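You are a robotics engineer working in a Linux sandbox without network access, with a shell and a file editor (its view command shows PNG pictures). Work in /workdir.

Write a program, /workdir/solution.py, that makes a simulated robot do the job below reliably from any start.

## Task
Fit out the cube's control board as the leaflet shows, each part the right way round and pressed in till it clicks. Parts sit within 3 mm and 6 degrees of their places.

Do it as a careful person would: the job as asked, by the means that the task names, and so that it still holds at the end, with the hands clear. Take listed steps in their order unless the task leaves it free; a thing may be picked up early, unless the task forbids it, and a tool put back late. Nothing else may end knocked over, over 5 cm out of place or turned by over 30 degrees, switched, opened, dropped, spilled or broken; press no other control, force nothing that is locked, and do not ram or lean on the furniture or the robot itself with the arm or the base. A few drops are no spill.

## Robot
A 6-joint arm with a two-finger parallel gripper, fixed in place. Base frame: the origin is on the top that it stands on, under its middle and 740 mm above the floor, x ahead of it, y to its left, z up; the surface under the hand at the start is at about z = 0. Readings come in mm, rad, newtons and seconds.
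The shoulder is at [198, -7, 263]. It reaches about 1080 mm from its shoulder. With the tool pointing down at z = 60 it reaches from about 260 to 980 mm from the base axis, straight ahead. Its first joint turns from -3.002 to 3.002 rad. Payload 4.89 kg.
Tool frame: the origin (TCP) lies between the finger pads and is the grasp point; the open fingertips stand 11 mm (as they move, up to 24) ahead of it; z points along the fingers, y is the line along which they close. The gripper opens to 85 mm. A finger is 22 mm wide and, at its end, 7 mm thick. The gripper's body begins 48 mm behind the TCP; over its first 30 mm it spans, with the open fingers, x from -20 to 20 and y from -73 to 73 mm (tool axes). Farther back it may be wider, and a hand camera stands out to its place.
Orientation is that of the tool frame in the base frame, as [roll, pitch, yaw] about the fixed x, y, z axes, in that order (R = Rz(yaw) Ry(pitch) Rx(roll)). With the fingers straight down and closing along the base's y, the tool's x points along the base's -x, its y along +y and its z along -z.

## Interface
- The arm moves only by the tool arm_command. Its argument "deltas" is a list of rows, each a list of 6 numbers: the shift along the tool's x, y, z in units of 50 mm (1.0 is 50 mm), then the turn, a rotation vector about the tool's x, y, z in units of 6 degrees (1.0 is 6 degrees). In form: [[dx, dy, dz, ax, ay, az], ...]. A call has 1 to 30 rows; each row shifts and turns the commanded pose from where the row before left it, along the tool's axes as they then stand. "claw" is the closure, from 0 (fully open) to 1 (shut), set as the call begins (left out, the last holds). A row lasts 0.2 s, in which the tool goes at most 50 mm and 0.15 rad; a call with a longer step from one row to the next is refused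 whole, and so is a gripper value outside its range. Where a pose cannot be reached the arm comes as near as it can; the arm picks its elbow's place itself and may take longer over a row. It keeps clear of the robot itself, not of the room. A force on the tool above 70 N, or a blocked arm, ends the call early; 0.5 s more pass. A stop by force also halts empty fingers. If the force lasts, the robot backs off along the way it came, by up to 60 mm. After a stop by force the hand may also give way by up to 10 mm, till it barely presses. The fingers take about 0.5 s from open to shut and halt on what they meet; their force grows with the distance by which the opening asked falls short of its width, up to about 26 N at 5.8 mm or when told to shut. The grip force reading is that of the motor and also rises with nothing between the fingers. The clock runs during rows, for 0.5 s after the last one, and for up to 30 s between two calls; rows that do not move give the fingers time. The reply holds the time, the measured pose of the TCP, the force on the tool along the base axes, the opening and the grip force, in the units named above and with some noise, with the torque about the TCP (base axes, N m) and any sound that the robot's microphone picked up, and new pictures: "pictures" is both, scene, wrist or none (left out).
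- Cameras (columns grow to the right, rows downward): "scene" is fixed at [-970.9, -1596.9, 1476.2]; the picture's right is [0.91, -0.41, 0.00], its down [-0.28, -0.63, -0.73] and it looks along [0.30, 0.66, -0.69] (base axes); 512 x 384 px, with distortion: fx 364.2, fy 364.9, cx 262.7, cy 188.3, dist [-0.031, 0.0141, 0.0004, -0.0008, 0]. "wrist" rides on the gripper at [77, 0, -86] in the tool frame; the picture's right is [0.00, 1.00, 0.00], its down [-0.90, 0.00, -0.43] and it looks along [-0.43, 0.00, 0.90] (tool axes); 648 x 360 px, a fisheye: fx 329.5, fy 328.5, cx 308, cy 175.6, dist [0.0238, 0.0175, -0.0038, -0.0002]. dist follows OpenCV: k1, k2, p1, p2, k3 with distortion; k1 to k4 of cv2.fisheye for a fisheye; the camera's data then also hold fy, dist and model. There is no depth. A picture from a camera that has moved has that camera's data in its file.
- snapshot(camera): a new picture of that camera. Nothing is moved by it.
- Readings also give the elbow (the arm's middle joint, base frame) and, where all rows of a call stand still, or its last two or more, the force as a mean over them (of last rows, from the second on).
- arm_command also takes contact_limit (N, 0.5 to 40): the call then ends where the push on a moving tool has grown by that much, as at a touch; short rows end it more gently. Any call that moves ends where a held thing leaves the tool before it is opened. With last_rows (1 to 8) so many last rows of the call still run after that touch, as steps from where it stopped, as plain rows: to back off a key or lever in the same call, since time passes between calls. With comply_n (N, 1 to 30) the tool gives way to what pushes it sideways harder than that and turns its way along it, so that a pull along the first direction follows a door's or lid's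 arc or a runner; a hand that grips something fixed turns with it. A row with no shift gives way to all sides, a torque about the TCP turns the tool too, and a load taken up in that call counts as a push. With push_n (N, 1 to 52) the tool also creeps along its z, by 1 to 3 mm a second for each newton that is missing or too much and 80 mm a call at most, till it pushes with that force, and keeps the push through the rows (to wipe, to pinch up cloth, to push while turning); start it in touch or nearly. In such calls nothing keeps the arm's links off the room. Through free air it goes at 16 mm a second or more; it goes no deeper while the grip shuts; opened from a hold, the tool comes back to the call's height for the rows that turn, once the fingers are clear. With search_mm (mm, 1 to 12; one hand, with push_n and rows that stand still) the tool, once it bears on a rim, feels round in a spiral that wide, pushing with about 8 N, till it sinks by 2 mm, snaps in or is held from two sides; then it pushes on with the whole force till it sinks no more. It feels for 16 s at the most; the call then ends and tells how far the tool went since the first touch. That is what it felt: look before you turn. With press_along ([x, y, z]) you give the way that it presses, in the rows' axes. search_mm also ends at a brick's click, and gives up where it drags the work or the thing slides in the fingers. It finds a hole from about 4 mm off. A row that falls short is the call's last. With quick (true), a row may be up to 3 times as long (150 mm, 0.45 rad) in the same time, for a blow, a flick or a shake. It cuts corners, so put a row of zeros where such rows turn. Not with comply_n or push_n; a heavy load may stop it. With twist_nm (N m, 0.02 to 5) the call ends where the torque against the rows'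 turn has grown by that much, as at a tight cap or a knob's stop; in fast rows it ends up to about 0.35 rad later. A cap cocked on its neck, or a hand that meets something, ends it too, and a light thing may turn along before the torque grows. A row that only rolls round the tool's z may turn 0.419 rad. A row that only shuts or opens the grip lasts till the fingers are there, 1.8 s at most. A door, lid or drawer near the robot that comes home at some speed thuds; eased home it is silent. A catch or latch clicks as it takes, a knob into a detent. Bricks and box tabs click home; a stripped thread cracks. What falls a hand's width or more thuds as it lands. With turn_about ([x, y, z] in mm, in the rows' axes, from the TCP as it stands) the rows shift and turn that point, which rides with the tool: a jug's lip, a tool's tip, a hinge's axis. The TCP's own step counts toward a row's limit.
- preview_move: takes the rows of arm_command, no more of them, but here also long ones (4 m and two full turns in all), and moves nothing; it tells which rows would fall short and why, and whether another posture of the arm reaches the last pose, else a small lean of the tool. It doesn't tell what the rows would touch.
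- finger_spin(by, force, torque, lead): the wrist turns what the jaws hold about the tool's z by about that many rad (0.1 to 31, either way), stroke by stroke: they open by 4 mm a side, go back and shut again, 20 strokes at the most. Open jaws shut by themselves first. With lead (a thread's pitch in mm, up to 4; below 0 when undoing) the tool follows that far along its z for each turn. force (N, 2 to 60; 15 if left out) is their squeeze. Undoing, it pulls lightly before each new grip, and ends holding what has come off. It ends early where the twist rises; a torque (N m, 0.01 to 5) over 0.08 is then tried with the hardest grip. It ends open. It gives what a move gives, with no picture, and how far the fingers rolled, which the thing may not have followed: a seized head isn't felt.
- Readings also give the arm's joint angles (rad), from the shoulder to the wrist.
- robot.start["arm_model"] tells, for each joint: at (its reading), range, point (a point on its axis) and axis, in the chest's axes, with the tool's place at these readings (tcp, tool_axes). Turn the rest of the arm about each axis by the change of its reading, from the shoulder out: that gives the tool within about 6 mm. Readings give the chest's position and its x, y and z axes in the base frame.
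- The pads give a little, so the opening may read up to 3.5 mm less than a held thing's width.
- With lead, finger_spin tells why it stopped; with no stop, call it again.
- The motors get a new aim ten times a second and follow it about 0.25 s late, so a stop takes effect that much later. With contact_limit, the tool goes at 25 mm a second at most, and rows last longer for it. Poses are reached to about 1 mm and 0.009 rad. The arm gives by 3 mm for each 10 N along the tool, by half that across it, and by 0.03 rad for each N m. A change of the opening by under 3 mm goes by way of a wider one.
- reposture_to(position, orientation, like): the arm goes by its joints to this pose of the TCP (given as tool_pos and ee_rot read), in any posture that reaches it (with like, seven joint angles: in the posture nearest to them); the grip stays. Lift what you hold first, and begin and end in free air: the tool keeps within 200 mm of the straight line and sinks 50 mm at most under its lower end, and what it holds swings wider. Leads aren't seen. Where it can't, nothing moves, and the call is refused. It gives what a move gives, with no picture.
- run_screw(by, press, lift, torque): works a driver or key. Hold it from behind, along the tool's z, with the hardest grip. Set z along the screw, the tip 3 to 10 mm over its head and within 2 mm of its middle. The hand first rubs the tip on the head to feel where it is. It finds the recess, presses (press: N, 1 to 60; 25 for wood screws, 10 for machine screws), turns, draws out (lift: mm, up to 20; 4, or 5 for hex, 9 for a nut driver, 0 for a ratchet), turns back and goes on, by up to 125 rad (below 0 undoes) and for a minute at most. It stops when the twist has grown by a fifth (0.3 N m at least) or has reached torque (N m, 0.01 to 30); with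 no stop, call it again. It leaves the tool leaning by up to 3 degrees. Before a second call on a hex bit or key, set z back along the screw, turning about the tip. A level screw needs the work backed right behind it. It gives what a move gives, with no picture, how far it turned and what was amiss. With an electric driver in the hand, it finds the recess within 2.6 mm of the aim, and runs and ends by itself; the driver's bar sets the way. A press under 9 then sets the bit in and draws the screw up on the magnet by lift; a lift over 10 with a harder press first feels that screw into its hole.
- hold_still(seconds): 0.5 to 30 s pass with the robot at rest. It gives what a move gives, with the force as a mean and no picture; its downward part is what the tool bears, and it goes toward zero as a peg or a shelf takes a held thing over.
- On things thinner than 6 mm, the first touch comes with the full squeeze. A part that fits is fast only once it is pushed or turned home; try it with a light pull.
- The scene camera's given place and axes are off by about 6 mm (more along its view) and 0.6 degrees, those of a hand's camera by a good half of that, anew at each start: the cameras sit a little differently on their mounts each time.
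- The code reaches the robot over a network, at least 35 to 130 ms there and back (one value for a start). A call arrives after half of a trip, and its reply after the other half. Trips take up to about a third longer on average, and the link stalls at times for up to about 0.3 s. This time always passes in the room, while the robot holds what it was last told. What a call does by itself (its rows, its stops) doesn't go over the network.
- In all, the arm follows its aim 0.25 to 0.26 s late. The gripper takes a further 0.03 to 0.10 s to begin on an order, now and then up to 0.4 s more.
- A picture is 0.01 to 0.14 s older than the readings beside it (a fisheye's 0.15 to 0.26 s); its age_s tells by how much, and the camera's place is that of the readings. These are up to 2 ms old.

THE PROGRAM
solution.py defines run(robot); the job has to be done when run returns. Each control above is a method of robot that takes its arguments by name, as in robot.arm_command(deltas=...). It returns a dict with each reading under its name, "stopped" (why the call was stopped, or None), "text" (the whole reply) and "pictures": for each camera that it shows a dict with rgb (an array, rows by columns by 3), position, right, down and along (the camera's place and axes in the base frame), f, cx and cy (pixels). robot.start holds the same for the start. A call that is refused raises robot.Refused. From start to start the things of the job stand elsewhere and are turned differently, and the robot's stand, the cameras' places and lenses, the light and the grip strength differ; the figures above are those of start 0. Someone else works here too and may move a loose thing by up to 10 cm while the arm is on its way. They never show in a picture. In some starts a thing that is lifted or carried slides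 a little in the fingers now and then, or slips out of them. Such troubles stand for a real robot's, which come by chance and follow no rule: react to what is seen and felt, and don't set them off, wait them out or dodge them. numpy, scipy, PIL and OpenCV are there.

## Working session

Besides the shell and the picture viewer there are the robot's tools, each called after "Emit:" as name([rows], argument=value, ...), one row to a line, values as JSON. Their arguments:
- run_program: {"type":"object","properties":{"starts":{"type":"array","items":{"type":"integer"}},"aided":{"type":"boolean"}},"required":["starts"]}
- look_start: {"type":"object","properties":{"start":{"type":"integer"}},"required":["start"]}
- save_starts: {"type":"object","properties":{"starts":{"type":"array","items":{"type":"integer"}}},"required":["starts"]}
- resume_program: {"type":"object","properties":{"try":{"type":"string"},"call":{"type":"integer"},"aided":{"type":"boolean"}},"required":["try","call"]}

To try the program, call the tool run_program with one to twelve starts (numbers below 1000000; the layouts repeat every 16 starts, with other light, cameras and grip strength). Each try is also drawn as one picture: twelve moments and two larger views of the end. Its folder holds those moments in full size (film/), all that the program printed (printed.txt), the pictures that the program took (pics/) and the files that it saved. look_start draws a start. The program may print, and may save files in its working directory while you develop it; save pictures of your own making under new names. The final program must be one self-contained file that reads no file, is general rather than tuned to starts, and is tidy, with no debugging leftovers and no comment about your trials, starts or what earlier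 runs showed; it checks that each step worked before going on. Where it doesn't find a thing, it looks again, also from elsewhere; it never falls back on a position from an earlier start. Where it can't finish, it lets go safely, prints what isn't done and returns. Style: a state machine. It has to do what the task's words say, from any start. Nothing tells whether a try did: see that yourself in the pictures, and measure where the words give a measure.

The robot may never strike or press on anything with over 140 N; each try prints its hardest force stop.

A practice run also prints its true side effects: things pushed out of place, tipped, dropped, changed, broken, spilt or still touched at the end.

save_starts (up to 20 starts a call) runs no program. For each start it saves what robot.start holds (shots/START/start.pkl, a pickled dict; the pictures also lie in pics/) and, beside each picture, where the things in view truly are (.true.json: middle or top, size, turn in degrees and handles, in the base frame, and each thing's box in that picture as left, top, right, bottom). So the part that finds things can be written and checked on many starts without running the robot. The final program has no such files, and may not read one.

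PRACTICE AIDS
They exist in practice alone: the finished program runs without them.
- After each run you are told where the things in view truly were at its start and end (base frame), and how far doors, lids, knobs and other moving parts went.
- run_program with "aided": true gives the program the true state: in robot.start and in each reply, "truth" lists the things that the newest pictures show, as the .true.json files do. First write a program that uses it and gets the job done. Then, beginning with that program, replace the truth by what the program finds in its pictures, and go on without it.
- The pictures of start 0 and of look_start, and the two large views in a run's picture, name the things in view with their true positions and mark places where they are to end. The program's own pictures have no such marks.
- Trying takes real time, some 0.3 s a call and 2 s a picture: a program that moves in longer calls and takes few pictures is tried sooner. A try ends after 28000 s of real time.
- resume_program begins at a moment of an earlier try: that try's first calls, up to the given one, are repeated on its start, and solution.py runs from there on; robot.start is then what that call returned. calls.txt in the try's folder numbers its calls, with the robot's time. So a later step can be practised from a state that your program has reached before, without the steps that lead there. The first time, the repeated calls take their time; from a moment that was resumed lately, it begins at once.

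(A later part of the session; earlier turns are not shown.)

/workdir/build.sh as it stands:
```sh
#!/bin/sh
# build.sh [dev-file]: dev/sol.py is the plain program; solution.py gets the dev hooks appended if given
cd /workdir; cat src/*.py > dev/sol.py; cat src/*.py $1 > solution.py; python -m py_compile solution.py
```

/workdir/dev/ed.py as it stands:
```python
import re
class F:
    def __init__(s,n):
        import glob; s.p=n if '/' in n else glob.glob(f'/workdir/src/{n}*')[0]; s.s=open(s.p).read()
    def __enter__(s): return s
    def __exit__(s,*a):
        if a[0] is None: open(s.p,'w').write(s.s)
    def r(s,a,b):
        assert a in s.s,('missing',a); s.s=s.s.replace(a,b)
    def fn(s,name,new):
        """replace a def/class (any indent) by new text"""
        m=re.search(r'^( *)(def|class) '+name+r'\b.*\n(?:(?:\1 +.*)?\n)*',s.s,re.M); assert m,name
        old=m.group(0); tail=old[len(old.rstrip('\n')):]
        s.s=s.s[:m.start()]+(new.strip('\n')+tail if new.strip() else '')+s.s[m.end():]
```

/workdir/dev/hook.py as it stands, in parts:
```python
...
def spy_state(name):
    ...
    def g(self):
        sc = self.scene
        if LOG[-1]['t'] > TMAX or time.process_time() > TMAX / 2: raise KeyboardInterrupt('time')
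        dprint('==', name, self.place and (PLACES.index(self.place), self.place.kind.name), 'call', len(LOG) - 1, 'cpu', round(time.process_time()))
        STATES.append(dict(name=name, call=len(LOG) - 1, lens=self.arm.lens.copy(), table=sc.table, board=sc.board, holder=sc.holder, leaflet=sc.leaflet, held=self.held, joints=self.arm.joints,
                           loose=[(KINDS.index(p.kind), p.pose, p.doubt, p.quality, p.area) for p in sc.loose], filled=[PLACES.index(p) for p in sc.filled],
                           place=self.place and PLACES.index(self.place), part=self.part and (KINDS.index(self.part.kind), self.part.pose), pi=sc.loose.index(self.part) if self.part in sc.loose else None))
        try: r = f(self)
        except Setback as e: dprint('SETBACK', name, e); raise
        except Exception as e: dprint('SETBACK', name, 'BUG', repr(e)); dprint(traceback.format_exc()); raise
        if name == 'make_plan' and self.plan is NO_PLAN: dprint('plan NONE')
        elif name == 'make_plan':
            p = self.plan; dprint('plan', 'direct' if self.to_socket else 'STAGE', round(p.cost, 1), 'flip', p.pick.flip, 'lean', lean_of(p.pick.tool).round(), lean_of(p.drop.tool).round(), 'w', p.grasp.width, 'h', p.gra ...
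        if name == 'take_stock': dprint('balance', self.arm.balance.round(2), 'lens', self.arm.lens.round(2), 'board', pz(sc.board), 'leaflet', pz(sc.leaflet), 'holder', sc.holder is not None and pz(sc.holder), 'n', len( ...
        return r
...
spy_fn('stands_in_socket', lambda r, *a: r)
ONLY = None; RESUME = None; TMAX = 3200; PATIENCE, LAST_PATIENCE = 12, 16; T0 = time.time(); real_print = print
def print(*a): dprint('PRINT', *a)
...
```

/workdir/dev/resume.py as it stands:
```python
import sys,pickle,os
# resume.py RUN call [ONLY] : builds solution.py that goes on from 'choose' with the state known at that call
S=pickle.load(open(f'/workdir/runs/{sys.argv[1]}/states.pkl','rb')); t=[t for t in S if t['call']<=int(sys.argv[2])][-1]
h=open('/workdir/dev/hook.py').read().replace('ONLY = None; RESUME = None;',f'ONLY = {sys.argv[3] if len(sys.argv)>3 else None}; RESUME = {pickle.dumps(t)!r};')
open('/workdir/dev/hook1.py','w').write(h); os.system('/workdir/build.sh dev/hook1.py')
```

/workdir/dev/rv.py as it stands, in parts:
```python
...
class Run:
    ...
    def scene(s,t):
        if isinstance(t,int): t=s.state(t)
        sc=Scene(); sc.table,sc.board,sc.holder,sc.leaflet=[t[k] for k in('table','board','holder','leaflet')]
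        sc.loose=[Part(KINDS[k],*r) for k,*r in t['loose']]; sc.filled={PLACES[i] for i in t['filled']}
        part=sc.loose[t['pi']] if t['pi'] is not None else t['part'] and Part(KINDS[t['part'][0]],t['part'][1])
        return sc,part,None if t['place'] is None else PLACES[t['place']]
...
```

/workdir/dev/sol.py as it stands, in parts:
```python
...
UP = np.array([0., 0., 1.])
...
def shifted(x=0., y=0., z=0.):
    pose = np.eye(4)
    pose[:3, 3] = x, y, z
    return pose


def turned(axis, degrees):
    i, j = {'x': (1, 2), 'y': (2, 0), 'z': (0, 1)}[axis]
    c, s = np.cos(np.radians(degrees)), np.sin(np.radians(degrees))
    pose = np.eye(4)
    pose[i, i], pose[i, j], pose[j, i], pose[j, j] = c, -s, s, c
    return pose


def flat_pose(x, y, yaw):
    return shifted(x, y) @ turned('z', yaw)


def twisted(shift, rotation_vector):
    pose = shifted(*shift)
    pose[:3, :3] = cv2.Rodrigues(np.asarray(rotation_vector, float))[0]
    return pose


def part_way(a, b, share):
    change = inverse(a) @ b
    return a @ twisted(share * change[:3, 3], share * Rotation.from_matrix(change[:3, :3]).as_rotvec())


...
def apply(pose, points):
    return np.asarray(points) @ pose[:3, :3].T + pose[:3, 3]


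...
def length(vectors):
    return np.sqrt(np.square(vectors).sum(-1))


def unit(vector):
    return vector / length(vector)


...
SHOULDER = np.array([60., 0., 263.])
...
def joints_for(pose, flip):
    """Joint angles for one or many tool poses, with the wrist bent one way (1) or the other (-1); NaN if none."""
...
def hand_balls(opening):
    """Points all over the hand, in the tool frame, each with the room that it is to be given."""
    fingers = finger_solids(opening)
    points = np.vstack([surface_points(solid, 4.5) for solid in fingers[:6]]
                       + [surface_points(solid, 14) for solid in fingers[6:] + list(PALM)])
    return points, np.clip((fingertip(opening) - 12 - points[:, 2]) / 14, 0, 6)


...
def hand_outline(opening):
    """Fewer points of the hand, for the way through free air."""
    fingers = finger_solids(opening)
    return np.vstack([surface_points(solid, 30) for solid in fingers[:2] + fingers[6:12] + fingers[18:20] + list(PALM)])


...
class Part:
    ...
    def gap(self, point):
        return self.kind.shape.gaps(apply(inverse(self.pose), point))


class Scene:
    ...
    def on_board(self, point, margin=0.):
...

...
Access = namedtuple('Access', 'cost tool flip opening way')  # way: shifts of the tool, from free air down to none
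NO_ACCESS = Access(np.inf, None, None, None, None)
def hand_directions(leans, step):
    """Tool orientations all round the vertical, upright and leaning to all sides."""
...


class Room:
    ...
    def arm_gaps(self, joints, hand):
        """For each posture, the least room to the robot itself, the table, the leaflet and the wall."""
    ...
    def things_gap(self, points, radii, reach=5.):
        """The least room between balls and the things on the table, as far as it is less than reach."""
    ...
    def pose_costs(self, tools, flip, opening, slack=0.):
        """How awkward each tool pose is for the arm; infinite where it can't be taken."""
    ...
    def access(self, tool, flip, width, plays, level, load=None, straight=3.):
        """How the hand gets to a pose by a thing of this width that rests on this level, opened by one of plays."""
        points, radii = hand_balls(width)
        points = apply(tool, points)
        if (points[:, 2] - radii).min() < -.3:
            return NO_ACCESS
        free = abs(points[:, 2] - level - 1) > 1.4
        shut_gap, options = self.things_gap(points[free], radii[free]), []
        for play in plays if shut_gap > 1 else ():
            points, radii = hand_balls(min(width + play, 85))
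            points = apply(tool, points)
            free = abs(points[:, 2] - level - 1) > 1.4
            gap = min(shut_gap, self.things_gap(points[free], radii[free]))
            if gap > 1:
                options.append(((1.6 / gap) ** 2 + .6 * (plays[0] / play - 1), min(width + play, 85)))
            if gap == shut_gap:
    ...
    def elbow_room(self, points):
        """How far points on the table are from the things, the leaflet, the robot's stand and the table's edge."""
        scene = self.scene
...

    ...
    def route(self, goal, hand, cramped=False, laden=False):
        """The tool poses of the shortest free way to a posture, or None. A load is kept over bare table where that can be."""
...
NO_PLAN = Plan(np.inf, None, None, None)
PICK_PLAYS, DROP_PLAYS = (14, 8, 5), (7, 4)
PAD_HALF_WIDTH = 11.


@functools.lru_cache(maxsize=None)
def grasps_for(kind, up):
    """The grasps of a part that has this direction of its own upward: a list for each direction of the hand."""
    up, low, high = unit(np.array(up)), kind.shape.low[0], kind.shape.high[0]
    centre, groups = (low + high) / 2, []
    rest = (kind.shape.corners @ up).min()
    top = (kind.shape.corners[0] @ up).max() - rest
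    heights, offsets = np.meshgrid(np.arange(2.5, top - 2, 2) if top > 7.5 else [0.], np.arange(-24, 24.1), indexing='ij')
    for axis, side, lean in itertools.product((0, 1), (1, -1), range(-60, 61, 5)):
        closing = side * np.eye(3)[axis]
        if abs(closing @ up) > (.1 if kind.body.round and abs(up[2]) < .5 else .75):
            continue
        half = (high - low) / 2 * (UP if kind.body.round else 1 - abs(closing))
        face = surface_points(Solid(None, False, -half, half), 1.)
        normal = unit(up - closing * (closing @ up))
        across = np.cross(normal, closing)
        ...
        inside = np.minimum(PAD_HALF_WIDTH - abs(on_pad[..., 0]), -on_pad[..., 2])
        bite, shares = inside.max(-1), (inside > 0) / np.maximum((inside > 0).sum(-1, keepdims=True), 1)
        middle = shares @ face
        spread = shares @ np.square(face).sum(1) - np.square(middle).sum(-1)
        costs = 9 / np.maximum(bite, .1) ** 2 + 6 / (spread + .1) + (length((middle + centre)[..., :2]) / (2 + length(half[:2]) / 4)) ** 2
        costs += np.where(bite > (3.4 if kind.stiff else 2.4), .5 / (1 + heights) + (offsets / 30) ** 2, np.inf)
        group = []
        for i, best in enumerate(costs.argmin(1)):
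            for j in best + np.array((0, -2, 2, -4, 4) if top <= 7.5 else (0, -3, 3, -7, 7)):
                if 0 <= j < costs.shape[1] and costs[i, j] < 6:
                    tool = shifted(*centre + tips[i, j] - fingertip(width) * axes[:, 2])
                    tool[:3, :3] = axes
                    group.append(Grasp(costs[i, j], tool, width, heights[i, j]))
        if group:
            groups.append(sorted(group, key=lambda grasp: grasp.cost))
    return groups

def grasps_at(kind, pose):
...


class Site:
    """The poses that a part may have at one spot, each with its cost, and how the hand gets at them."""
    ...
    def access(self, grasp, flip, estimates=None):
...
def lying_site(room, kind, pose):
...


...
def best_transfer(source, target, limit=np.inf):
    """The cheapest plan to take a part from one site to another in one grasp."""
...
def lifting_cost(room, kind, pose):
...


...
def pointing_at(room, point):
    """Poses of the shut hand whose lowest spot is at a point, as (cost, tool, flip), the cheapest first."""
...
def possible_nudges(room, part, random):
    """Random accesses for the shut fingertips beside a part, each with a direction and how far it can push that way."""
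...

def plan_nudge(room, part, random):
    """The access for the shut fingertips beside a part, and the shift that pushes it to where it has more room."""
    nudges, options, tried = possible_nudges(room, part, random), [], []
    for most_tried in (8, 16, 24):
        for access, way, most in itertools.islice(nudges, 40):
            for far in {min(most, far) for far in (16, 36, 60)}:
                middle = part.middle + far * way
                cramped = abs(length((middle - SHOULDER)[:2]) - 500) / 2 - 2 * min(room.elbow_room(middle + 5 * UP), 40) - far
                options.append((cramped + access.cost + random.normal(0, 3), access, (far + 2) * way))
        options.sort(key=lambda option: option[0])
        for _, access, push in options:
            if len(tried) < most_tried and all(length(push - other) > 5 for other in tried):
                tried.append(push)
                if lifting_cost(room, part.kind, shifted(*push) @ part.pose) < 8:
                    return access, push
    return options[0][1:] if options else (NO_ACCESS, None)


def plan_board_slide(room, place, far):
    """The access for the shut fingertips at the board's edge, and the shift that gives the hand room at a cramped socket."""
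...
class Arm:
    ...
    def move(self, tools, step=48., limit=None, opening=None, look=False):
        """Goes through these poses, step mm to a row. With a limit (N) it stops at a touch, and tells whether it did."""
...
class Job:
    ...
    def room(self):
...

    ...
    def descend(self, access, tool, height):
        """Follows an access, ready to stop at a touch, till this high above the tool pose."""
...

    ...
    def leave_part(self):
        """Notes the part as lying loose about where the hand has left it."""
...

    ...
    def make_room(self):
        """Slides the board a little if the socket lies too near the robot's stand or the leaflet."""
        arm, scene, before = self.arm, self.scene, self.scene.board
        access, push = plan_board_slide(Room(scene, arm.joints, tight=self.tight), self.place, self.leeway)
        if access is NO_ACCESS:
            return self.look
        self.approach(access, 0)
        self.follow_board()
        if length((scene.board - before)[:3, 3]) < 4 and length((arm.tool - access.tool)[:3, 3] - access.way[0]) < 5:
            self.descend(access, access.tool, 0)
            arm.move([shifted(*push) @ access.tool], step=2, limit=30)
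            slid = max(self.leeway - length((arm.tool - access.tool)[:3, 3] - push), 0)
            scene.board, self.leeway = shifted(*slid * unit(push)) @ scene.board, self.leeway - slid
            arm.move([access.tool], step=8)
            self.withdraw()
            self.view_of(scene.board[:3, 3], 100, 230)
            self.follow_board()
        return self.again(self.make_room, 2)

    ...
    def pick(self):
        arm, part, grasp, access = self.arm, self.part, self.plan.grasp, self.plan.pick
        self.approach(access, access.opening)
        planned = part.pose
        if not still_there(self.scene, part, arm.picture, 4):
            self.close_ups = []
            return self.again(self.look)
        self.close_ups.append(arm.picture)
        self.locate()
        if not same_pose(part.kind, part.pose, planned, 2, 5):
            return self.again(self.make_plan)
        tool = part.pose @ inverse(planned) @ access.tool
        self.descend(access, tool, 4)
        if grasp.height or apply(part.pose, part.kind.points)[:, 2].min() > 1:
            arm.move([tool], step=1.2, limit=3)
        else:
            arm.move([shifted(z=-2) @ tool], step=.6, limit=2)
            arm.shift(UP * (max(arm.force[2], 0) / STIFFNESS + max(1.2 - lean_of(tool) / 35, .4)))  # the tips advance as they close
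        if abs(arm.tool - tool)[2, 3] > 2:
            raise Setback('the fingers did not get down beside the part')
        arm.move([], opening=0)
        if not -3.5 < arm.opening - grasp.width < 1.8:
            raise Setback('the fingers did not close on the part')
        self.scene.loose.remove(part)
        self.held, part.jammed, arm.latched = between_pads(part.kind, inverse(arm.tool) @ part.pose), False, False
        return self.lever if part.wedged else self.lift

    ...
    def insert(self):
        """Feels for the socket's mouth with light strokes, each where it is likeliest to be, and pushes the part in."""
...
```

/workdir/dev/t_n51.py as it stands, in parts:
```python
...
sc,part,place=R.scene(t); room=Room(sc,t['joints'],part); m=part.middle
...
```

```bash
cd /workdir; grep -n -A16 "^def between_pads" src/*.py | cut -d- -f3- ; grep -n -A22 "^class Part" src/*.py | cut -d- -f3-; python - <<'E'
import sys; sys.path.insert(0,'/workdir/dev')
from ed import F
with F('60') as f:
    f.r('def hand_directions(leans, step):','def hand_directions(leans, step, sides=range(0, 360, 45)):')
    f.r("for lean in leans for side in range(0, 360, 45)]","for lean in leans for side in sides]")
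with F('70') as f:
    f.r('''def pointing_at(room, point):''','''def pointing_at(room, point, fine=False):''')
    f.r('''    tools = hand_directions((15, 30, 45, 60), 30)
''','''    tools = hand_directions(range(10, 61, 4), 20, range(0, 360, 6)) if fine else hand_directions((15, 30, 45, 60), 30)
''')
    f.r('''def laid_out(''','''def askew_site(room, kind, pose):
    """A small part as if it lay turned a little, the way that suits the hand best: the closing fingers will turn it so."""
    middle = apply(pose, kind.shape.middle)
    poses = [flat_pose(*middle[:2], angle) @ shifted(*-middle[:2]) @ pose for angle in (10, -10, 20, -20, 30, -30) if not kind.stiff]
    sites = [Site(room, kind, [pose], PICK_PLAYS[:1], 3. * (1 + index // 2)) for index, pose in enumerate(poses)]
    return min([lying_site(room, kind, pose)] + sites, key=lifting_cost)


def laid_out(''')
    f.fn('lifting_cost','''def lifting_cost(site):
    return best_transfer(site, site).cost
''')
    f.r('''    if direct.cost < 4.5 or lifting_cost(room, kind, part.pose) == np.inf:
        return direct, True
''','''    if direct is NO_PLAN and lifting_cost(source) == np.inf and not room.scene.on_board(part.middle):
        source = askew_site(room, kind, part.pose)
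    if direct.cost < 4.5 or lifting_cost(source) == np.inf:
        return direct, True
''')
    f.r('''    for _ in range(15000 if ways and hands else 0):
''','''    if len(hands) < 40:
        hands = pointing_at(room, part.middle, fine=True)
    for _ in range(10000 if ways and hands else 0):
''')
    f.r('''            access, end = (room.access(shifted(*ahead * way) @ tool, flip, 0, (.1,), level) for ahead in (-back, far + 2 - back))
            if access.cost + end.cost < np.inf:
''','''            access = room.access(shifted(*-back * way) @ tool, flip, 0, (.1,), level)
            if access.cost < np.inf and room.access(shifted(*(far + 2) * way) @ access.tool, flip, 0, (.1,), level).cost < np.inf:
''')
E
./build.sh; cat > dev/t_n55.py <<'E'
from t_n51 import *
t0=time.time(); print(len(pointing_at(room,m,True)),time.time()-t0)
N=list(itertools.islice(possible_nudges(room,part,np.random.default_rng(0)),120)); print(len(N),time.time()-t0)
for a,way,far in sorted(N,key=lambda n:n[0].cost)[:25]:
    p=apply(a.tool,hand_balls(0)[0]); low=p[p[:,2].argmin()]; t1=time.time()
    print(round(a.cost,1),way[:2],far,low.round(),round(np.cross(way,low-m)[2]),a.way[0].round(),[round(min(lifting_cost(askew_site(room,part.kind,shifted(*f*way)@part.pose)),99)) for f in (18,38,62) if f<=far+2],round(time.time()-t1,1))
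E
cd dev; timeout 560 python t_n55.py
```

```text
src/50_finding.py:498:def between_pads(kind, held):
    """A part's pose in the tool frame once the fingers have squared and centred it."""
    centre = apply(held, kind.shape.corners[0].mean(0))
    closing = unit(held[1, :3] * (1, 1, 0)) if kind.body.round else held[1, :3].round()
    return twisted(centre * (1, 0, 1), np.cross(held[:3, :3] @ closing, (0, 1, 0))) @ shifted(*-centre) @ held


def slide_in_hand(kind, held, picture):
    """How far a part has slid down in the fingers since it was held like this; it can't be seen from straight above."""
    pose = picture.tool @ held
    patches = [fine_patch(picture, kind.shape, pose)]
    slides = np.arange(0, 7.1, .5) if patches[0].axes[2, 2] > -.9 else [0]
    return min(slides, key=lambda slide: misfit(kind.shape, shifted(z=-slide) @ pose, patches) * (1 + .035 * slide))


def stands_in_socket(scene, place, picture):
    shape, expected = place.kind.shape, shifted(z=2) @ scene.seated_pose(place)
src/50_finding.py:10:class Part:
    """A loose part as it was seen: how far its pose may be off, how well it fitted and what area it explained."""
    kind: Kind
    pose: np.ndarray
    doubt: float = 0.
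    quality: float = 1.
    area: float = 0.
    jammed: bool = False  # in a socket
    wedged: bool = False  # in the holder

    @property
    def middle(self):
        return apply(self.pose, self.kind.shape.middle)

    def gap(self, point):
        return self.kind.shape.gaps(apply(inverse(self.pose), point))


class Scene:
    """What is known about where things are."""

    def __init__(self):
        self.table = self.board = self.holder = self.leaflet = None
189 1.1541438102722168
120 57.45098090171814
3.5 [ 0.98 -0.17] 10 [-156. -197.    1.] -10 [ 0.  0. 52.] [] 0.0
3.6 [ 0.94 -0.34] 10 [-156. -194.    1.] -9 [ 0.  0. 52.] [] 0.0
3.7 [ 0.98 -0.17] 10 [-156. -197.    2.] -10 [ 0.  0. 52.] [] 0.0
3.9 [ 0.98 -0.17] 8 [-155. -199.    2.] -12 [ 0.  0. 52.] [] 0.0
3.9 [ 0.94 -0.34] 10 [-156. -193.    2.] -8 [ 0.  0. 52.] [] 0.0
4.0 [ 0.94 -0.34] 10 [-156. -196.    2.] -11 [ 0.  0. 52.] [] 0.0
4.1 [0.5  0.87] 4 [-151. -213.    1.] -4 [ 0.  0. 52.] [] 0.0
4.1 [0.94 0.34] 6 [-158. -207.    1.] -11 [ 0.  0. 52.] [] 0.0
4.4 [1. 0.] 20 [-177. -192.    2.] -2 [ 0.  0. 52.] [99] 0.3
4.5 [ 0.87 -0.5 ] 12 [-156. -192.    2.] -9 [ 0.  0. 52.] [] 0.0
4.5 [0.64 0.77] 4 [-151. -213.    1.] -8 [ 0.  0. 52.] [] 0.0
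4.5 [ 0.98 -0.17] 20 [-174. -184.    2.] -1 [ 0.  0. 52.] [99] 0.4
4.6 [0.94 0.34] 8 [-159. -206.    2.] -10 [ 0.  0. 52.] [] 0.0
4.7 [0.98 0.17] 8 [-158. -207.    1.] -14 [ 0.  0. 52.] [] 0.0
4.7 [0.64 0.77] 4 [-153. -212.    3.] -6 [ 0.  0. 52.] [] 0.0
4.8 [ 0.87 -0.5 ] 12 [-155. -191.    2.] -8 [ 0.  0. 52.] [] 0.0
4.8 [0.98 0.17] 8 [-159. -205.    3.] -12 [ 0.  0. 52.] [] 0.0
4.8 [0.5  0.87] 4 [-150. -214.    2.] -5 [ 0.  0. 52.] [] 0.0
4.9 [0.77 0.64] 4 [-154. -210.    3.] -8 [ 0.  0. 52.] [] 0.0
4.9 [ 0.94 -0.34] 4 [-155. -199.    2.] -14 [ 0.  0. 52.] [] 0.0
4.9 [0.98 0.17] 8 [-158. -205.    3.] -12 [ 0.  0. 52.] [] 0.0
5.0 [0.77 0.64] 8 [-157. -208.    2.] -5 [ 0.  0. 52.] [] 0.0
5.1 [ 0.94 -0.34] 4 [-156. -200.    2.] -15 [ 0.  0. 52.] [] 0.0
5.1 [ 0.98 -0.17] 6 [-157. -202.    2.] -14 [ 0.  0. 52.] [] 0.0
5.1 [0.17 0.98] 6 [-148. -216.    2.] 1 [ 0.  0. 52.] [] 0.0
```

```bash
cd /workdir; python - <<'E'
import sys; sys.path.insert(0,'/workdir/dev')
from ed import F
with F('70') as f:
    f.r('''    ways, hands = [(way, far) for way, far in ways for _ in range(far // 4)], pointing_at(room, part.middle)  # long ways more often
    if len(hands) < 40:
        hands = pointing_at(room, part.middle, fine=True)
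''','''    hands = pointing_at(room, part.middle)
    if len(hands) < 40:  # the arm hardly gets there: more directions of the hand are tried, and only the ways that help
        hands = pointing_at(room, part.middle, fine=True)
        ways = [(way, far) for way, far in ways if cost_after(room, part, min(far, 40) * way) < np.inf] or ways
    ways = [(way, far) for way, far in ways for _ in range(far // 4)]  # long ways more often
''')
    f.r('''def possible_nudges(''','''def cost_after(room, part, push):
    """The cost of lifting a part once it has been pushed this far."""
    site = lying_site if room.scene.on_board(part.middle + push) else askew_site
    return lifting_cost(site(room, part.kind, shifted(*push) @ part.pose))


def possible_nudges(''')
E
./build.sh; cd dev; timeout 560 python t_n55.py
```

```text
189 1.1918163299560547
0 52.87165451049805
```

```bash
cd /workdir/dev; cat > t_n56.py <<'E'
from t_n51 import *
random=np.random.default_rng(0)
def free_travel(points, radii, way, least, most):
    return next((far for far in range(0, most, 2) if room.things_gap(points + (far + 2) * way, radii) < least), most)
points, (hand, radii) = apply(part.pose, part.kind.points), hand_balls(0)
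level, top = points[:, 2].min(), points[:, 2].max()
print({s:[round(min(99,cost_after(room,part,f*turned('z',s)[:3,0]))) for f in (20,40,60)] for s in range(180,321,10)})
hands=pointing_at(room,m,True)
for side in range(220,311,10):
  way=turned('z',side)[:3,0]; C=Counter(); B=[]; G=[]
  for _,tool,flip in hands:
    tool = shifted(0,0,1.5 - part.middle[2]) @ tool
    balls = apply(tool, hand); back, low = 0, balls[balls[:, 2] < top + 3]
    while (gap := min(part.gap(low).min(), part.gap(low + 5 * UP).min())) < 1.5:
        back, low = back + 2 - gap, low - (2 - gap) * way
    B.append(back); T=shifted(*-back * way) @ tool
    if room.pose_costs(T[None], flip, 0)[0] == np.inf: C['pose']+=1; continue
    far=free_travel(balls - (back + 2) * way, radii, way, 1, 64)-4
    if far<=3: C['far']+=1; continue
    if room.access(T,flip,0,(.1,),level).cost==np.inf:
        C['acc']+=1; aside=unit((.2*unit(T[:3,3])-T[:3,2])*(1,1,0)); J=joints_for(np.array([shifted(*s)@T for s in (0*UP,3*UP,25*aside,25*aside+52*UP,45*aside+52*UP)]),flip); G.append((room.arm_gaps(J,hand_outline(0)).round(),J[:,3])); continue
    C['ok']+=1
  print(side,dict(C),np.percentile(B,(10,50,90)).round(),G[:1])
E
timeout 560 python t_n56.py
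```

```text
{180: [38, 99, 30], 190: [37, 99, 31], 200: [36, 37, 34], 210: [37, 35, 99], 220: [38, 33, 99], 230: [99, 35, 99], 240: [99, 38, 99], 250: [99, 41, 99], 260: [99, 99, 99], 270: [99, 99, 99], 280: [99, 99, 99], 290: [99, 99, 99], 300: [99, 99, 99], 310: [99, 99, 99], 320: [99, 99, 99]}
220 {'acc': 21, 'pose': 166, 'far': 2} [15. 17. 32.] [(array([ 9.,  7., 21.,  6., 12.]), array([-1.02, -1.02, -1.08, -1.16, -1.21]))]
230 {'acc': 24, 'pose': 164, 'far': 1} [15. 19. 31.] [(array([10.,  8., 21.,  8., 14.]), array([-1.01, -1.02, -1.08, -1.16, -1.21]))]
240 {'acc': 22, 'pose': 165, 'far': 2} [15. 19. 31.] [(array([12., 10., 21.,  8., 16.]), array([-1.01, -1.01, -1.07, -1.16, -1.2 ]))]
250 {'acc': 20, 'pose': 168, 'ok': 1} [16. 19. 30.] [(array([13., 11., 22.,  8., 18.]), array([-1.01, -1.01, -1.07, -1.15, -1.2 ]))]
260 {'acc': 19, 'pose': 167, 'ok': 3} [17. 20. 29.] [(array([13., 11., 23., 10., 20.]), array([-1.  , -1.01, -1.07, -1.15, -1.2 ]))]
270 {'acc': 14, 'pose': 168, 'ok': 7} [18. 20. 30.] [(array([13., 13., 21., 12., 21.]), array([-1.  , -1.01, -1.07, -1.15, -1.19]))]
280 {'acc': 18, 'ok': 13, 'pose': 158} [16. 21. 31.] [(array([10., 10., 18., 16., 22.]), array([-0.99, -1.  , -1.06, -1.14, -1.19]))]
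290 {'ok': 15, 'acc': 20, 'pose': 154} [14. 21. 31.] [(array([10., 10., 17., 18., 23.]), array([-1.01, -1.01, -1.08, -1.15, -1.2 ]))]
300 {'ok': 21, 'acc': 23, 'pose': 145} [13. 22. 31.] [(array([13., 13., 20., 21., 25.]), array([-1.03, -1.03, -1.09, -1.17, -1.22]))]
310 {'ok': 38, 'acc': 33, 'pose': 118} [13. 19. 30.] [(array([15., 15., 19., 21., 26.]), array([-1.09, -1.09, -1.15, -1.22, -1.27]))]
```

```bash
cd /workdir; grep -n "\.way\b\|\.way\[" src/*.py | cut -c1-60; python - <<'E'
import sys; sys.path.insert(0,'/workdir/dev')
from ed import F
with F('60') as f:
    f.r("# way: shifts of the tool, from free air down to none","# way: tool poses, from free air down to the tool's own")
    f.r('''        for out in (0, 45, 100):
'''.replace('45, 100','45, 25, 100')+'''            way = [rise + out * aside, first + out * aside, first, 0 * UP] if out else [rise, first, 0 * UP]
            tools = np.array([shifted(*shift) @ tool for a, b in zip(way, way[1:]) for shift in np.linspace(a, b, 4)])
            awkward = self.pose_costs(tools, flip, opening).max()
            if awkward < np.inf and (not out or min(self.things_gap(apply(pose, points), radii) for pose in tools[1:-4]) > .8):
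                return Access(cost + awkward + out / 50, tool, flip, opening, way)
''','''        for out, turn in ((0, 0), (45, 0), (25, 0), (100, 0), (20, 25), (20, -25)):  # straight up, else aside and then up
            shifts = [rise + out * aside, first + out * aside, first, 0 * UP] if out else [rise, first, 0 * UP]
            tools = np.array([shifted(*shift) @ tool for a, b in zip(shifts, shifts[1:]) for shift in np.linspace(a, b, 4)])
            tools[:4, :3, :3] = [(turned('z', angle) @ tool)[:3, :3] for angle in np.linspace(turn, 0, 4)]
            awkward = self.pose_costs(tools, flip, opening)
            if awkward[-4:].max() == np.inf:
                break
            if awkward.max() < np.inf and (not out or min(self.things_gap(apply(pose, points), radii) for pose in tools[1:-4]) > .8):
                return Access(cost + awkward.max() + (out + abs(turn)) / 50, tool, flip, opening, [*tools[::4], tool])
''')
with F('90') as f:
    f.r("joints_for(shifted(*access.way[0]) @ access.tool, access.flip)","joints_for(access.way[0], access.flip)")
    f.r("for shift in [*access.way[1:-2], height * UP]:","for shift in [(pose - access.tool)[:3, 3] for pose in access.way[1:-2]] + [height * UP]:")
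    f.r("length((arm.tool - access.tool)[:3, 3] - access.way[0]) < 5","length((arm.tool - access.way[0])[:3, 3]) < 5")
    f.r("[shifted(*shift) @ self.arm.tool for shift in self.plan.drop.way[:-1]]","[shifted(*(pose - self.plan.drop.tool)[:3, 3]) @ self.arm.tool for pose in self.plan.drop.way[:-1]]")
E
./build.sh; cd dev; sed -i 's/,G\[:1\])/)/' t_n56.py; timeout 560 python t_n56.py
```

```text
src/90_job.py:71:        goal = joints_for(shifted(*access.w
src/90_job.py:78:        for shift in [*access.way[1:-2], he
src/90_job.py:233:        if length((scene.board - before)[:
src/90_job.py:354:        self.trail = [shifted(*shift) @ se
{180: [38, 99, 30], 190: [37, 99, 31], 200: [36, 37, 34], 210: [37, 35, 99], 220: [38, 33, 99], 230: [99, 35, 99], 240: [99, 38, 99], 250: [99, 41, 99], 260: [99, 99, 99], 270: [99, 99, 99], 280: [99, 99, 99], 290: [99, 99, 99], 300: [99, 99, 99], 310: [99, 99, 99], 320: [99, 99, 99]}
220 {'acc': 21, 'pose': 166, 'far': 2} [15. 17. 32.]
230 {'acc': 24, 'pose': 164, 'far': 1} [15. 19. 31.]
240 {'acc': 22, 'pose': 165, 'far': 2} [15. 19. 31.]
250 {'acc': 20, 'pose': 168, 'ok': 1} [16. 19. 30.]
260 {'acc': 19, 'pose': 167, 'ok': 3} [17. 20. 29.]
270 {'acc': 14, 'pose': 168, 'ok': 7} [18. 20. 30.]
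280 {'acc': 18, 'ok': 13, 'pose': 158} [16. 21. 31.]
290 {'ok': 15, 'acc': 20, 'pose': 154} [14. 21. 31.]
300 {'ok': 21, 'acc': 23, 'pose': 145} [13. 22. 31.]
310 {'ok': 38, 'acc': 33, 'pose': 118} [13. 19. 30.]
```

```bash
cd /workdir/dev; cat > t_n57.py <<'E'
from t_n51 import *
points, (hand, radii) = apply(part.pose, part.kind.points), hand_balls(0)
level, top = points[:, 2].min(), points[:, 2].max()
hands=pointing_at(room,m,True); way=turned('z',230)[:3,0]; TT=[]
for _,tool,flip in hands:
    tool = shifted(0,0,1.5 - part.middle[2]) @ tool
    balls = apply(tool, hand); back, low = 0, balls[balls[:, 2] < top + 3]
    while (gap := min(part.gap(low).min(), part.gap(low + 5 * UP).min())) < 1.5:
        back, low = back + 2 - gap, low - (2 - gap) * way
    T=shifted(*-back * way) @ tool
    if room.pose_costs(np.array([T,shifted(z=3)@T]), flip, 0).max() < np.inf: TT.append((T,0))
print(len(TT)); GG=[]
for d in (20,25,30,35,40):
    pose=twisted(m,np.radians(d)*UP)@shifted(*-m)@part.pose
    GG+=[(pose@g.tool,32) for group in grasps_at(part.kind,pose) for g in group if room.pose_costs(np.array([pose@g.tool,shifted(z=3)@pose@g.tool]),-1,32).max()<np.inf]; print(d,len(GG))
for name,SS in (('nudge',TT),('grasp',GG)):
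  C=Counter()
  for T,op in SS:
    aside=unit(-T[:3,2]*(1,1,0)); keys=list(itertools.product((20,35,50),(-60,-30,0,30),(-15,0,15,30),(0,5,10))); W=[]
    for out,sa,turn,un in keys:
        a=out*(turned('z',sa)[:3,:3]@aside); low=shifted(*a+3*UP)@T; e=shifted(*a+52*UP)@T; e[:3,:3]=(turned('z',turn)@twisted((0,0,0),np.radians(un)*np.cross(aside,UP))@T)[:3,:3]
        W+=[part_way(low,e,s) for s in (0,.25,.5,.75,1)]
    c=room.pose_costs(np.array(W),-1,op).reshape(-1,5).max(1)
    C.update(k for k,v in zip(keys,c) if v<np.inf)
  print(name,len(SS),C.most_common(14))
E
timeout 560 python t_n57.py
```

```text
11
20 2
25 2
30 4
35 8
40 8
nudge 11 [((50, -60, 0, 5), 3), ((50, -60, 15, 0), 3), ((20, -60, 0, 5), 2), ((35, -60, 0, 0), 2), ((35, -60, 0, 5), 2), ((50, -60, -15, 10), 2), ((35, -30, 0, 0), 1), ((20, -30, 0, 5), 1), ((35, -60, 15, 0), 1), ((35, -30, 15, 0), 1), ((20, -30, 15, 0), 1), ((35, -30, 0, 5), 1), ((50, -30, 0, 5), 1), ((50, -30, 15, 0), 1)]
grasp 8 []
```

```bash
cd /workdir; python - <<'E'
import sys; sys.path.insert(0,'/workdir/dev')
from ed import F
with F('60') as f:
    f.r("# way: tool poses, from free air down to the tool's own","# way: shifts of the tool, from free air down to none")
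    a=f.s.index("        for out, turn in ((0, 0)"); b=f.s.index("        return NO_ACCESS\n\n    def stretch")
    f.s=f.s[:a]+'''        for out in (0, 45, 25, 100):  # straight up, else aside and then up
            way = [rise + out * aside, first + out * aside, first, 0 * UP] if out else [rise, first, 0 * UP]
            tools = np.array([shifted(*shift) @ tool for a, b in zip(way, way[1:]) for shift in np.linspace(a, b, 4)])
            awkward = self.pose_costs(tools, flip, opening)
            if awkward[-4:].max() == np.inf:
                break
            if awkward.max() < np.inf and (not out or min(self.things_gap(apply(pose, points), radii) for pose in tools[1:-4]) > .8):
                return Access(cost + awkward.max() + out / 50, tool, flip, opening, way)
'''+f.s[b:]
with F('90') as f:
    f.r("joints_for(access.way[0], access.flip)","joints_for(shifted(*access.way[0]) @ access.tool, access.flip)")
    f.r("for shift in [(pose - access.tool)[:3, 3] for pose in access.way[1:-2]] + [height * UP]:","for shift in [*access.way[1:-2], height * UP]:")
    f.r("length((arm.tool - access.way[0])[:3, 3]) < 5","length((arm.tool - access.tool)[:3, 3] - access.way[0]) < 5")
    f.r("[shifted(*(pose - self.plan.drop.tool)[:3, 3]) @ self.arm.tool for pose in self.plan.drop.way[:-1]]","[shifted(*shift) @ self.arm.tool for shift in self.plan.drop.way[:-1]]")
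    f.r('''        self.descend(access, access.tool, 0)
        arm.move([shifted(*push) @ access.tool], step=2, limit=5)
        part.pose = shifted(*(arm.tool - access.tool)[:2, 3] * .8) @ part.pose
        self.leave_part()
        arm.move([access.tool], step=8)
''','''        self.descend(access, access.tool, 0)
        if thin := apply(part.pose, part.kind.points)[:, 2].max() < THIN:  # the fingertips graze the table, or they would ride over it
            arm.move([shifted(z=-8) @ access.tool], step=.6, limit=2)
        arm.move([shifted(*push + thin * UP * (arm.tool - access.tool)[2, 3]) @ access.tool], step=2, limit=8 if thin else 5)
        part.pose = shifted(*(arm.tool - access.tool)[:2, 3] * .8) @ part.pose
        self.leave_part()
        arm.move([access.tool], step=8)
''')
    f.r('''        if not -3.5 < arm.opening - grasp.width < 1.8:
''','''        if not -3.5 < arm.opening - grasp.width < (1.8 if self.to_socket else 7):
''')
with F('70') as f:
    f.r("PAD_HALF_WIDTH = 11.\n","PAD_HALF_WIDTH = 11.\nTHIN = 7.5  # a part that lies no higher than this is handled with the fingertips right down at its rest\n")
    f.r("if top > 7.5 else","if top > THIN else"); f.r("if top <= 7.5 else","if top <= THIN else")
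    f.r('''    if len(hands) < 40:  # the arm hardly gets there: more directions of the hand are tried, and only the ways that help
        hands = pointing_at(room, part.middle, fine=True)
        ways = [(way, far) for way, far in ways if cost_after(room, part, min(far, 40) * way) < np.inf] or ways
''','''    if len(hands) < 40:  # the arm hardly gets there: only the ways that give it room are tried, with more directions of the hand
        ways = [(way, far) for way, far in ways if len(pointing_at(room, part.middle + min(far, 40) * way)) > len(hands)] or ways
        hands = pointing_at(room, part.middle, fine=True)
''')
    f.fn('cost_after','')
    f.fn('askew_site','''def askew_site(room, kind, pose):
    """A small part on the table as if it lay turned a little, the way that suits the hand best: the closing fingers turn it so."""
    middle = apply(pose, kind.shape.middle)
    angles = () if kind.stiff or room.scene.on_board(middle) else (10, -10, 20, -20, 30, -30)
    return min([Site(room, kind, [flat_pose(*middle[:2], angle) @ shifted(*-middle[:2]) @ pose], PICK_PLAYS[:1], abs(angle) / 4)
                for angle in angles] + [lying_site(room, kind, pose)], key=lifting_cost)
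''')
    f.fn('plan_nudge','''def plan_nudge(room, part, random):
    """The access for the shut fingertips beside a part, and the shift that pushes it to where it has more room."""
    nudges, options, tried = possible_nudges(room, part, random), [], []
    for most_tried in (8, 16, 24):
        for access, way, most in itertools.islice(nudges, 40):
            for far in {min(most, far) for far in (16, 36, 60)}:
                middle = part.middle + far * way
                cramped = abs(length((middle - SHOULDER)[:2]) - 500) / 2 - 2 * min(room.elbow_room(middle + 5 * UP), 40) - far
                options.append((cramped + access.cost + random.normal(0, 3), access, (far + 2) * way))
        options.sort(key=lambda option: option[0])
        for cost, access, push in options:
            if len(tried) < most_tried and all(length(push - other) > 5 for _, _, other in tried):
                onward = lifting_cost(askew_site(room, part.kind, shifted(*push) @ part.pose))
                if onward < 8:
                    return access, push
                tried.append((cost + onward, access, push))
    options = sorted((option for option in tried if option[0] < np.inf), key=lambda option: option[0]) + options
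    return options[0][1:] if options else (NO_ACCESS, None)
''')
E
./build.sh; grep -n -B4 -A3 "^def possible_nudges" src/70*; cat > dev/t_n55.py <<'E'
from t_n51 import *
for seed in (0,1,2):
    t0=time.time(); a,push=plan_nudge(room,part,np.random.default_rng(seed)); way=unit(push)
    p=apply(a.tool,hand_balls(0)[0]); low=p[p[:,2].argmin()]
    print(round(a.cost,1),push,low.round(),round(np.cross(way,low-m)[2]),a.tool[:3,0],a.tool[:3,2],a.way[0].round(),round(time.time()-t0,1))
    print('  route',len(room.route(joints_for(shifted(*a.way[0])@a.tool,a.flip),hand_outline(0),True) or []),flush=True)
E
cd dev; timeout 560 python t_n55.py
```

```text
220-    tipped = Site(room, part.kind, poses, DROP_PLAYS, 25 * abs(poses[:, 2, 2] - .1) + 4 * (angles < 0))
221-    return best_transfer(lying_site(room, part.kind, part.pose), tipped)
222-
223-
224:def possible_nudges(room, part, random):
225-    """Random accesses for the shut fingertips beside a part, each with a direction and how far it can push that way."""
226-    def free_travel(points, radii, way, least, most):
227-        return next((far for far in range(0, most, 2) if room.things_gap(points + (far + 2) * way, radii) < least), most)
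12.3 [-58.26  21.21   0.  ] [-139. -200.    3.] 9 [-0.24 -0.66 -0.71] [-0.16  0.75 -0.64] [  1. -25.  52.] 56.7
  route 61
11.3 [-53.69  31.     0.  ] [-134. -201.    2.] 6 [-0.06  0.65  0.76] [-0.24  0.73 -0.64] [  6. -45.  52.] 60.7
  route 80
18.0 [-61.06 -10.77   0.  ] [-133. -198.    3.] 10 [-0.06  0.65  0.76] [-0.24  0.73 -0.64] [  6. -45.  52.] 53.0
  route 81
```

```bash
cd /workdir; for s in 3 1011 1027 1059; do grep -m1 "== nudge (.*fuse" runs/047_start$s/dev.txt; done; python dev/resume.py 047_start1059 253 "[10]"; sed -i 's/TMAX = 3200/TMAX = 700/; s/time.process_time() > TMAX \/ 2/time.process_time() > 500/' dev/hook1.py; ./build.sh dev/hook1.py
```

```text
== nudge (8, 'fuse') call 171 cpu 121
== nudge (9, 'fuse') call 186 cpu 94
== nudge (10, 'fuse') call 219 cpu 106
== nudge (10, 'fuse') call 253 cpu 128
```

Emit:
resume_program(try="047_start1059", call=253, aided=true)

```text
start 1059: the program ran to its end; ended at 1507 s after 146 calls; force stops 0; side effects: none; picture: runs/051_start1059/film.png
truly, at the start (base frame, mm): control board middle [270.0, -250.0, 19.0], turned 180.0 degrees; black processor module middle [563.0, -466.0, 7.0], turned 168.0 degrees; green regulator module middle [553.0, -273.0, 11.0], turned 45.0 degrees; purple gyro module middle [216.0, -94.0, 7.0], turned 91.0 degrees; blue radio module middle [667.0, -137.0, 7.0], turned 61.0 degrees; white display module middle [685.0, -348.0, 8.0], turned 139.0 degrees; red driver module middle [518.0, -390.0, 13.0], turned -122.0 degrees; red driver module middle [364.0, -72.0, 13.0], turned -111.0 degrees; red driver module middle [508.0, -143.0, 13.0], turned -172.0 degrees; yellow fuse middle [248.0, -45.0, 2.0], turned -24.0 degrees; yellow fuse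 middle [307.0, -88.0, 2.0], turned -154.0 degrees; green terminal block middle [328.0, -373.0, 12.0], turned -104.0 degrees; green terminal block middle [176.0, -29.0, 7.0], turned -141.0 degrees; green terminal block middle [21.0, -259.0, 22.0], turned 114.0 degrees; orange terminal block middle [58.0, -388.0, 7.0], turned 19.0 degrees; teal relay middle [201.0, -376.0, 13.0], turned 107.0 degrees
truly, at the end (base frame, mm): control board middle [300.0, -249.0, 19.0], turned 180.0 degrees; black processor module middle [228.0, -235.0, 24.0], turned -180.0 degrees; green regulator module middle [278.0, -261.0, 28.0], turned -180.0 degrees; purple gyro module middle [278.0, -195.0, 23.0], turned 180.0 degrees; blue radio module middle [179.0, -295.0, 24.0], turned 179.0 degrees; white display module middle [182.0, -201.0, 24.0], turned 180.0 degrees; red driver module middle [376.0, -241.0, 29.0], turned -180.0 degrees; red driver module middle [330.0, -241.0, 29.0], turned 180.0 degrees; red driver module middle [422.0, -241.0, 29.0], turned 180.0 degrees; yellow fuse middle [422.0, -285.0, 27.0], turned -3.0 degrees; yellow fuse middle [376.0, -285.0, 27.0], turned -2.0 degrees; green terminal block middle [328.0, -373.0, 12.0], turned -104.0 degrees; green terminal block middle [176.0, -29.0, 7.0], turned -141.0 degrees; orange terminal block middle [58.0, -388.0, 7.0], turned 19.0 degrees; teal relay middle [201.0, -376.0, 13.0], turned 107.0 degrees; grey knob middle [-119.0, -288.0, 8.0], turned 154.0 degrees
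open [11, 12, 13, 14, 15, 16, 17, 18] real 1458 calls 146 t 1507.3 cpu 280
```

```bash
cd /workdir; grep -v "== choose\|== make_room\|PRINT\|== recover" runs/051_start1059/dev.txt | grep -v "^    [0-9]* [0-9.]* [0-9]*  .* w [0-9.-]* *$" | sed 's/(10, .fuse.) //; s/\[[-0-9., ]*\] w/w/' | cut -c1-120 | head -120
```

```text
    0 837.1 0  [-188.2, -78.1, 117.8] w 85.3 PIC   
== orient None call 0 cpu 1
    1 838.2 2  [-188.3, -77.9, 117.8] w 85.3 PIC   
== survey None call 1 cpu 1
    4 855.1 15  [513.5, -163.6, 340.6] w 85.3 PIC   
== calibrate None call 4 cpu 4
    5 860.7 15  [343.7, -274.0, 91.4] w 85.3 PIC   
    6 864.7 16  [236.0, -233.8, 90.7] w 85.3 PIC   
    7 870.0 23  [358.9, -225.3, 91.0] w 85.3 PIC   
    9 877.5 3  [236.3, -289.7, 84.2] w 85.3 PIC   
== take_stock None call 9 cpu 12
balance [1.09 1.07 1.09] lens [ 1.59  1.05 -0.57 -0.16  0.76 -0.26 -0.04 -0.1  -0.03 -0.  ] board [300.4, -249.2, 0.0, 0
== look call 9 cpu 18
    12 907.9 18  [-189.1, -72.6, 114.3] w 85.3 PIC   
   locate_part ([-141.3, -189.6, 2.1], 138.8, 'tilt', 86, 'q', 0.64, 1)
== make_plan call 12 cpu 19
plan NONE
== nudge call 12 cpu 19
   plan_nudge [-53.69357503  31.           0.        ]
    19 971.2 10 L6 [-136.4, -234.6, 31.7] w 0.0    
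    20 972.8 5 L6 [-135.7, -211.3, 27.0] w 0.0    
    21 974.7 13 L2 [-135.3, -210.7, 25.1] w 0.0  stopped in row 7:  
    22 980.9 28 L8 [-181.6, -185.5, 24.9] w 0.0    
    23 982.4 5 L8 [-190.4, -179.7, 25.1] w 0.0    
== look call 25 cpu 71
    29 1006.5 2  [-215.2, -105.3, 88.8] w 85.5 PIC   
   locate_part ([-157.8, -166.0, 9.2], 149.9, 'tilt', 89, 'q', -0.17, 1)
== look call 29 cpu 75
    30 1008.9 8  [-202.1, -119.5, 99.3] w 85.5 PIC   
   locate_part ([-146.3, -180.1, 3.0], 97.0, 'tilt', 87, 'q', 0.74, 2)
== make_plan call 30 cpu 78
plan NONE
== nudge call 30 cpu 78
   plan_nudge [-58.26094249  21.20524889   0.        ]
    36 1064.6 10 L6 [-138.1, -224.7, 33.4] w 0.0    
    37 1066.2 5 L6 [-139.2, -201.1, 29.9] w 0.0    
    38 1068.2 14 L2 [-138.9, -200.4, 26.6] w 0.0  stopped in row 7:  
    39 1074.3 28 L8 [-191.1, -181.2, 27.4] w 0.0    
    40 1075.7 4 L8 [-197.0, -179.2, 25.9] w 0.0    
== look call 42 cpu 127
    46 1100.0 2  [-222.6, -104.7, 88.9] w 85.3 PIC   
   locate_part ([-169.7, -165.2, 9.2], 138.0, 'tilt', 89, 'q', -0.63, 1)
SETBACK look the fuse is not where it was seen
== search call 47 cpu 133
    48 1102.7 4  [-234.0, -95.9, 118.5] w 85.3 PIC   
== search call 48 cpu 133
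    49 1106.9 16  [-184.9, -117.3, 134.6] w 85.3 PIC   
== search call 49 cpu 133
    50 1111.9 20  [-233.4, -74.4, 99.3] w 85.3 PIC   
== look call 50 cpu 134
    51 1115.1 10  [-206.8, -93.4, 135.3] w 85.3 PIC   
   locate_part ([-147.8, -178.1, 2.1], 93.3, 'tilt', 86, 'q', 0.74, 1)
== make_plan call 51 cpu 135
plan NONE
== nudge call 51 cpu 135
   plan_nudge [-47.49475547  39.8528318    0.        ]
    53 1150.5 10 L6 [-185.4, -158.5, 28.2] w 0.0    
    54 1153.1 10 L6 [-153.0, -191.1, 25.9] w 0.0    
    55 1156.0 14 L2 [-152.1, -191.1, 20.4] w 0.0  stopped in row 11  
    56 1162.1 28 L8 [-195.5, -157.0, 20.4] w 0.0    
    57 1163.5 4 L8 [-199.5, -150.5, 20.6] w 0.0    
== look call 59 cpu 181
    60 1170.4 11  [-209.9, -95.2, 95.3] w 84.9 PIC   
   locate_part ([-167.7, -146.7, 10.5], 106.2, 'tilt', 180, 'q', -0.93, 1)
SETBACK look the fuse is not where it was seen
== search call 60 cpu 181
    61 1172.4 4  [-218.2, -88.2, 125.9] w 84.9 PIC   
== search call 61 cpu 182
    62 1178.5 26  [-172.2, -18.3, 153.6] w 84.9 PIC   
== search call 62 cpu 182
    63 1183.9 22  [-228.9, -68.0, 107.8] w 84.9 PIC   
== look call 63 cpu 183
    64 1186.5 7  [-206.4, -90.2, 136.1] w 84.9 PIC   
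   locate_part ([-147.2, -174.6, 2.1], 74.3, 'tilt', 86, 'q', 0.73, 1)
== make_plan call 64 cpu 183
plan NONE
== nudge call 64 cpu 183
   plan_nudge [-47.49475547  39.8528318    0.        ]
    66 1220.3 10 L6 [-181.6, -158.6, 27.7] w 0.1    
    67 1222.8 10 L6 [-149.2, -190.5, 25.8] w 0.1    
    68 1225.4 15 L2 [-149.5, -190.5, 20.3] w 0.1  stopped in row 10  
    69 1231.5 28 L8 [-192.8, -155.7, 20.4] w 0.1    
    70 1232.9 4 L8 [-196.6, -150.5, 20.5] w 0.1    
== look call 72 cpu 212
    73 1239.8 11  [-209.8, -92.8, 94.7] w 84.6 PIC   
   locate_part ([-157.2, -141.8, 10.5], 120.3, 'tilt', 180, 'q', -0.93, 1)
SETBACK look the fuse is not where it was seen
== search call 73 cpu 213
    74 1241.7 4  [-217.2, -85.7, 126.6] w 84.6 PIC   
== search call 74 cpu 213
    75 1247.8 26  [-172.6, -15.5, 153.8] w 84.6 PIC   
== search call 75 cpu 213
    76 1252.9 21  [-226.7, -64.2, 108.1] w 84.6 PIC   
== look call 76 cpu 214
    77 1255.5 7  [-207.0, -87.4, 135.1] w 84.6 PIC   
   locate_part ([-147.4, -171.2, 2.1], 71.4, 'tilt', 86, 'q', 0.74, 1)
== make_plan call 77 cpu 214
plan NONE
== nudge call 77 cpu 214
   plan_nudge [-47.49475547  39.8528318    0.        ]
    79 1285.5 10 L6 [-176.6, -147.2, 32.3] w 0.0    
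    80 1288.0 10 L6 [-142.4, -176.2, 28.7] w 0.0    
    81 1289.2 14 L2 [-142.4, -176.0, 28.7] w 0.0  stopped in row 3:  
    82 1295.4 28 L8 [-185.5, -139.8, 28.5] w 0.0    
    83 1296.6 3 L8 [-189.1, -135.8, 28.9] w 0.0    
== look call 85 cpu 238
    86 1305.2 20  [-210.1, -88.3, 95.5] w 84.8 PIC   
   locate_part ([-160.4, -139.4, 10.5], 119.1, 'tilt', 180, 'q', -0.94, 1)
SETBACK look the fuse is not where it was seen
== search call 86 cpu 239
    87 1307.3 4  [-217.7, -82.4, 125.3] w 84.8 PIC   
== search call 87 cpu 239
    88 1313.5 26  [-172.9, -12.0, 153.5] w 84.8 PIC   
== search call 88 cpu 239
    89 1318.6 21  [-227.5, -62.0, 108.8] w 84.8 PIC   
== look call 89 cpu 240
    90 1321.3 7  [-203.2, -85.6, 135.2] w 84.8 PIC   
   locate_part ([-143.6, -169.7, 2.1], 67.3, 'tilt', 86, 'q', 0.73, 1)
== make_plan call 90 cpu 241
plan STAGE 25.1 flip -1 lean 50.0 50.0 w 18.4 h 0.0 open 32.4 32.4 way 4 3
```

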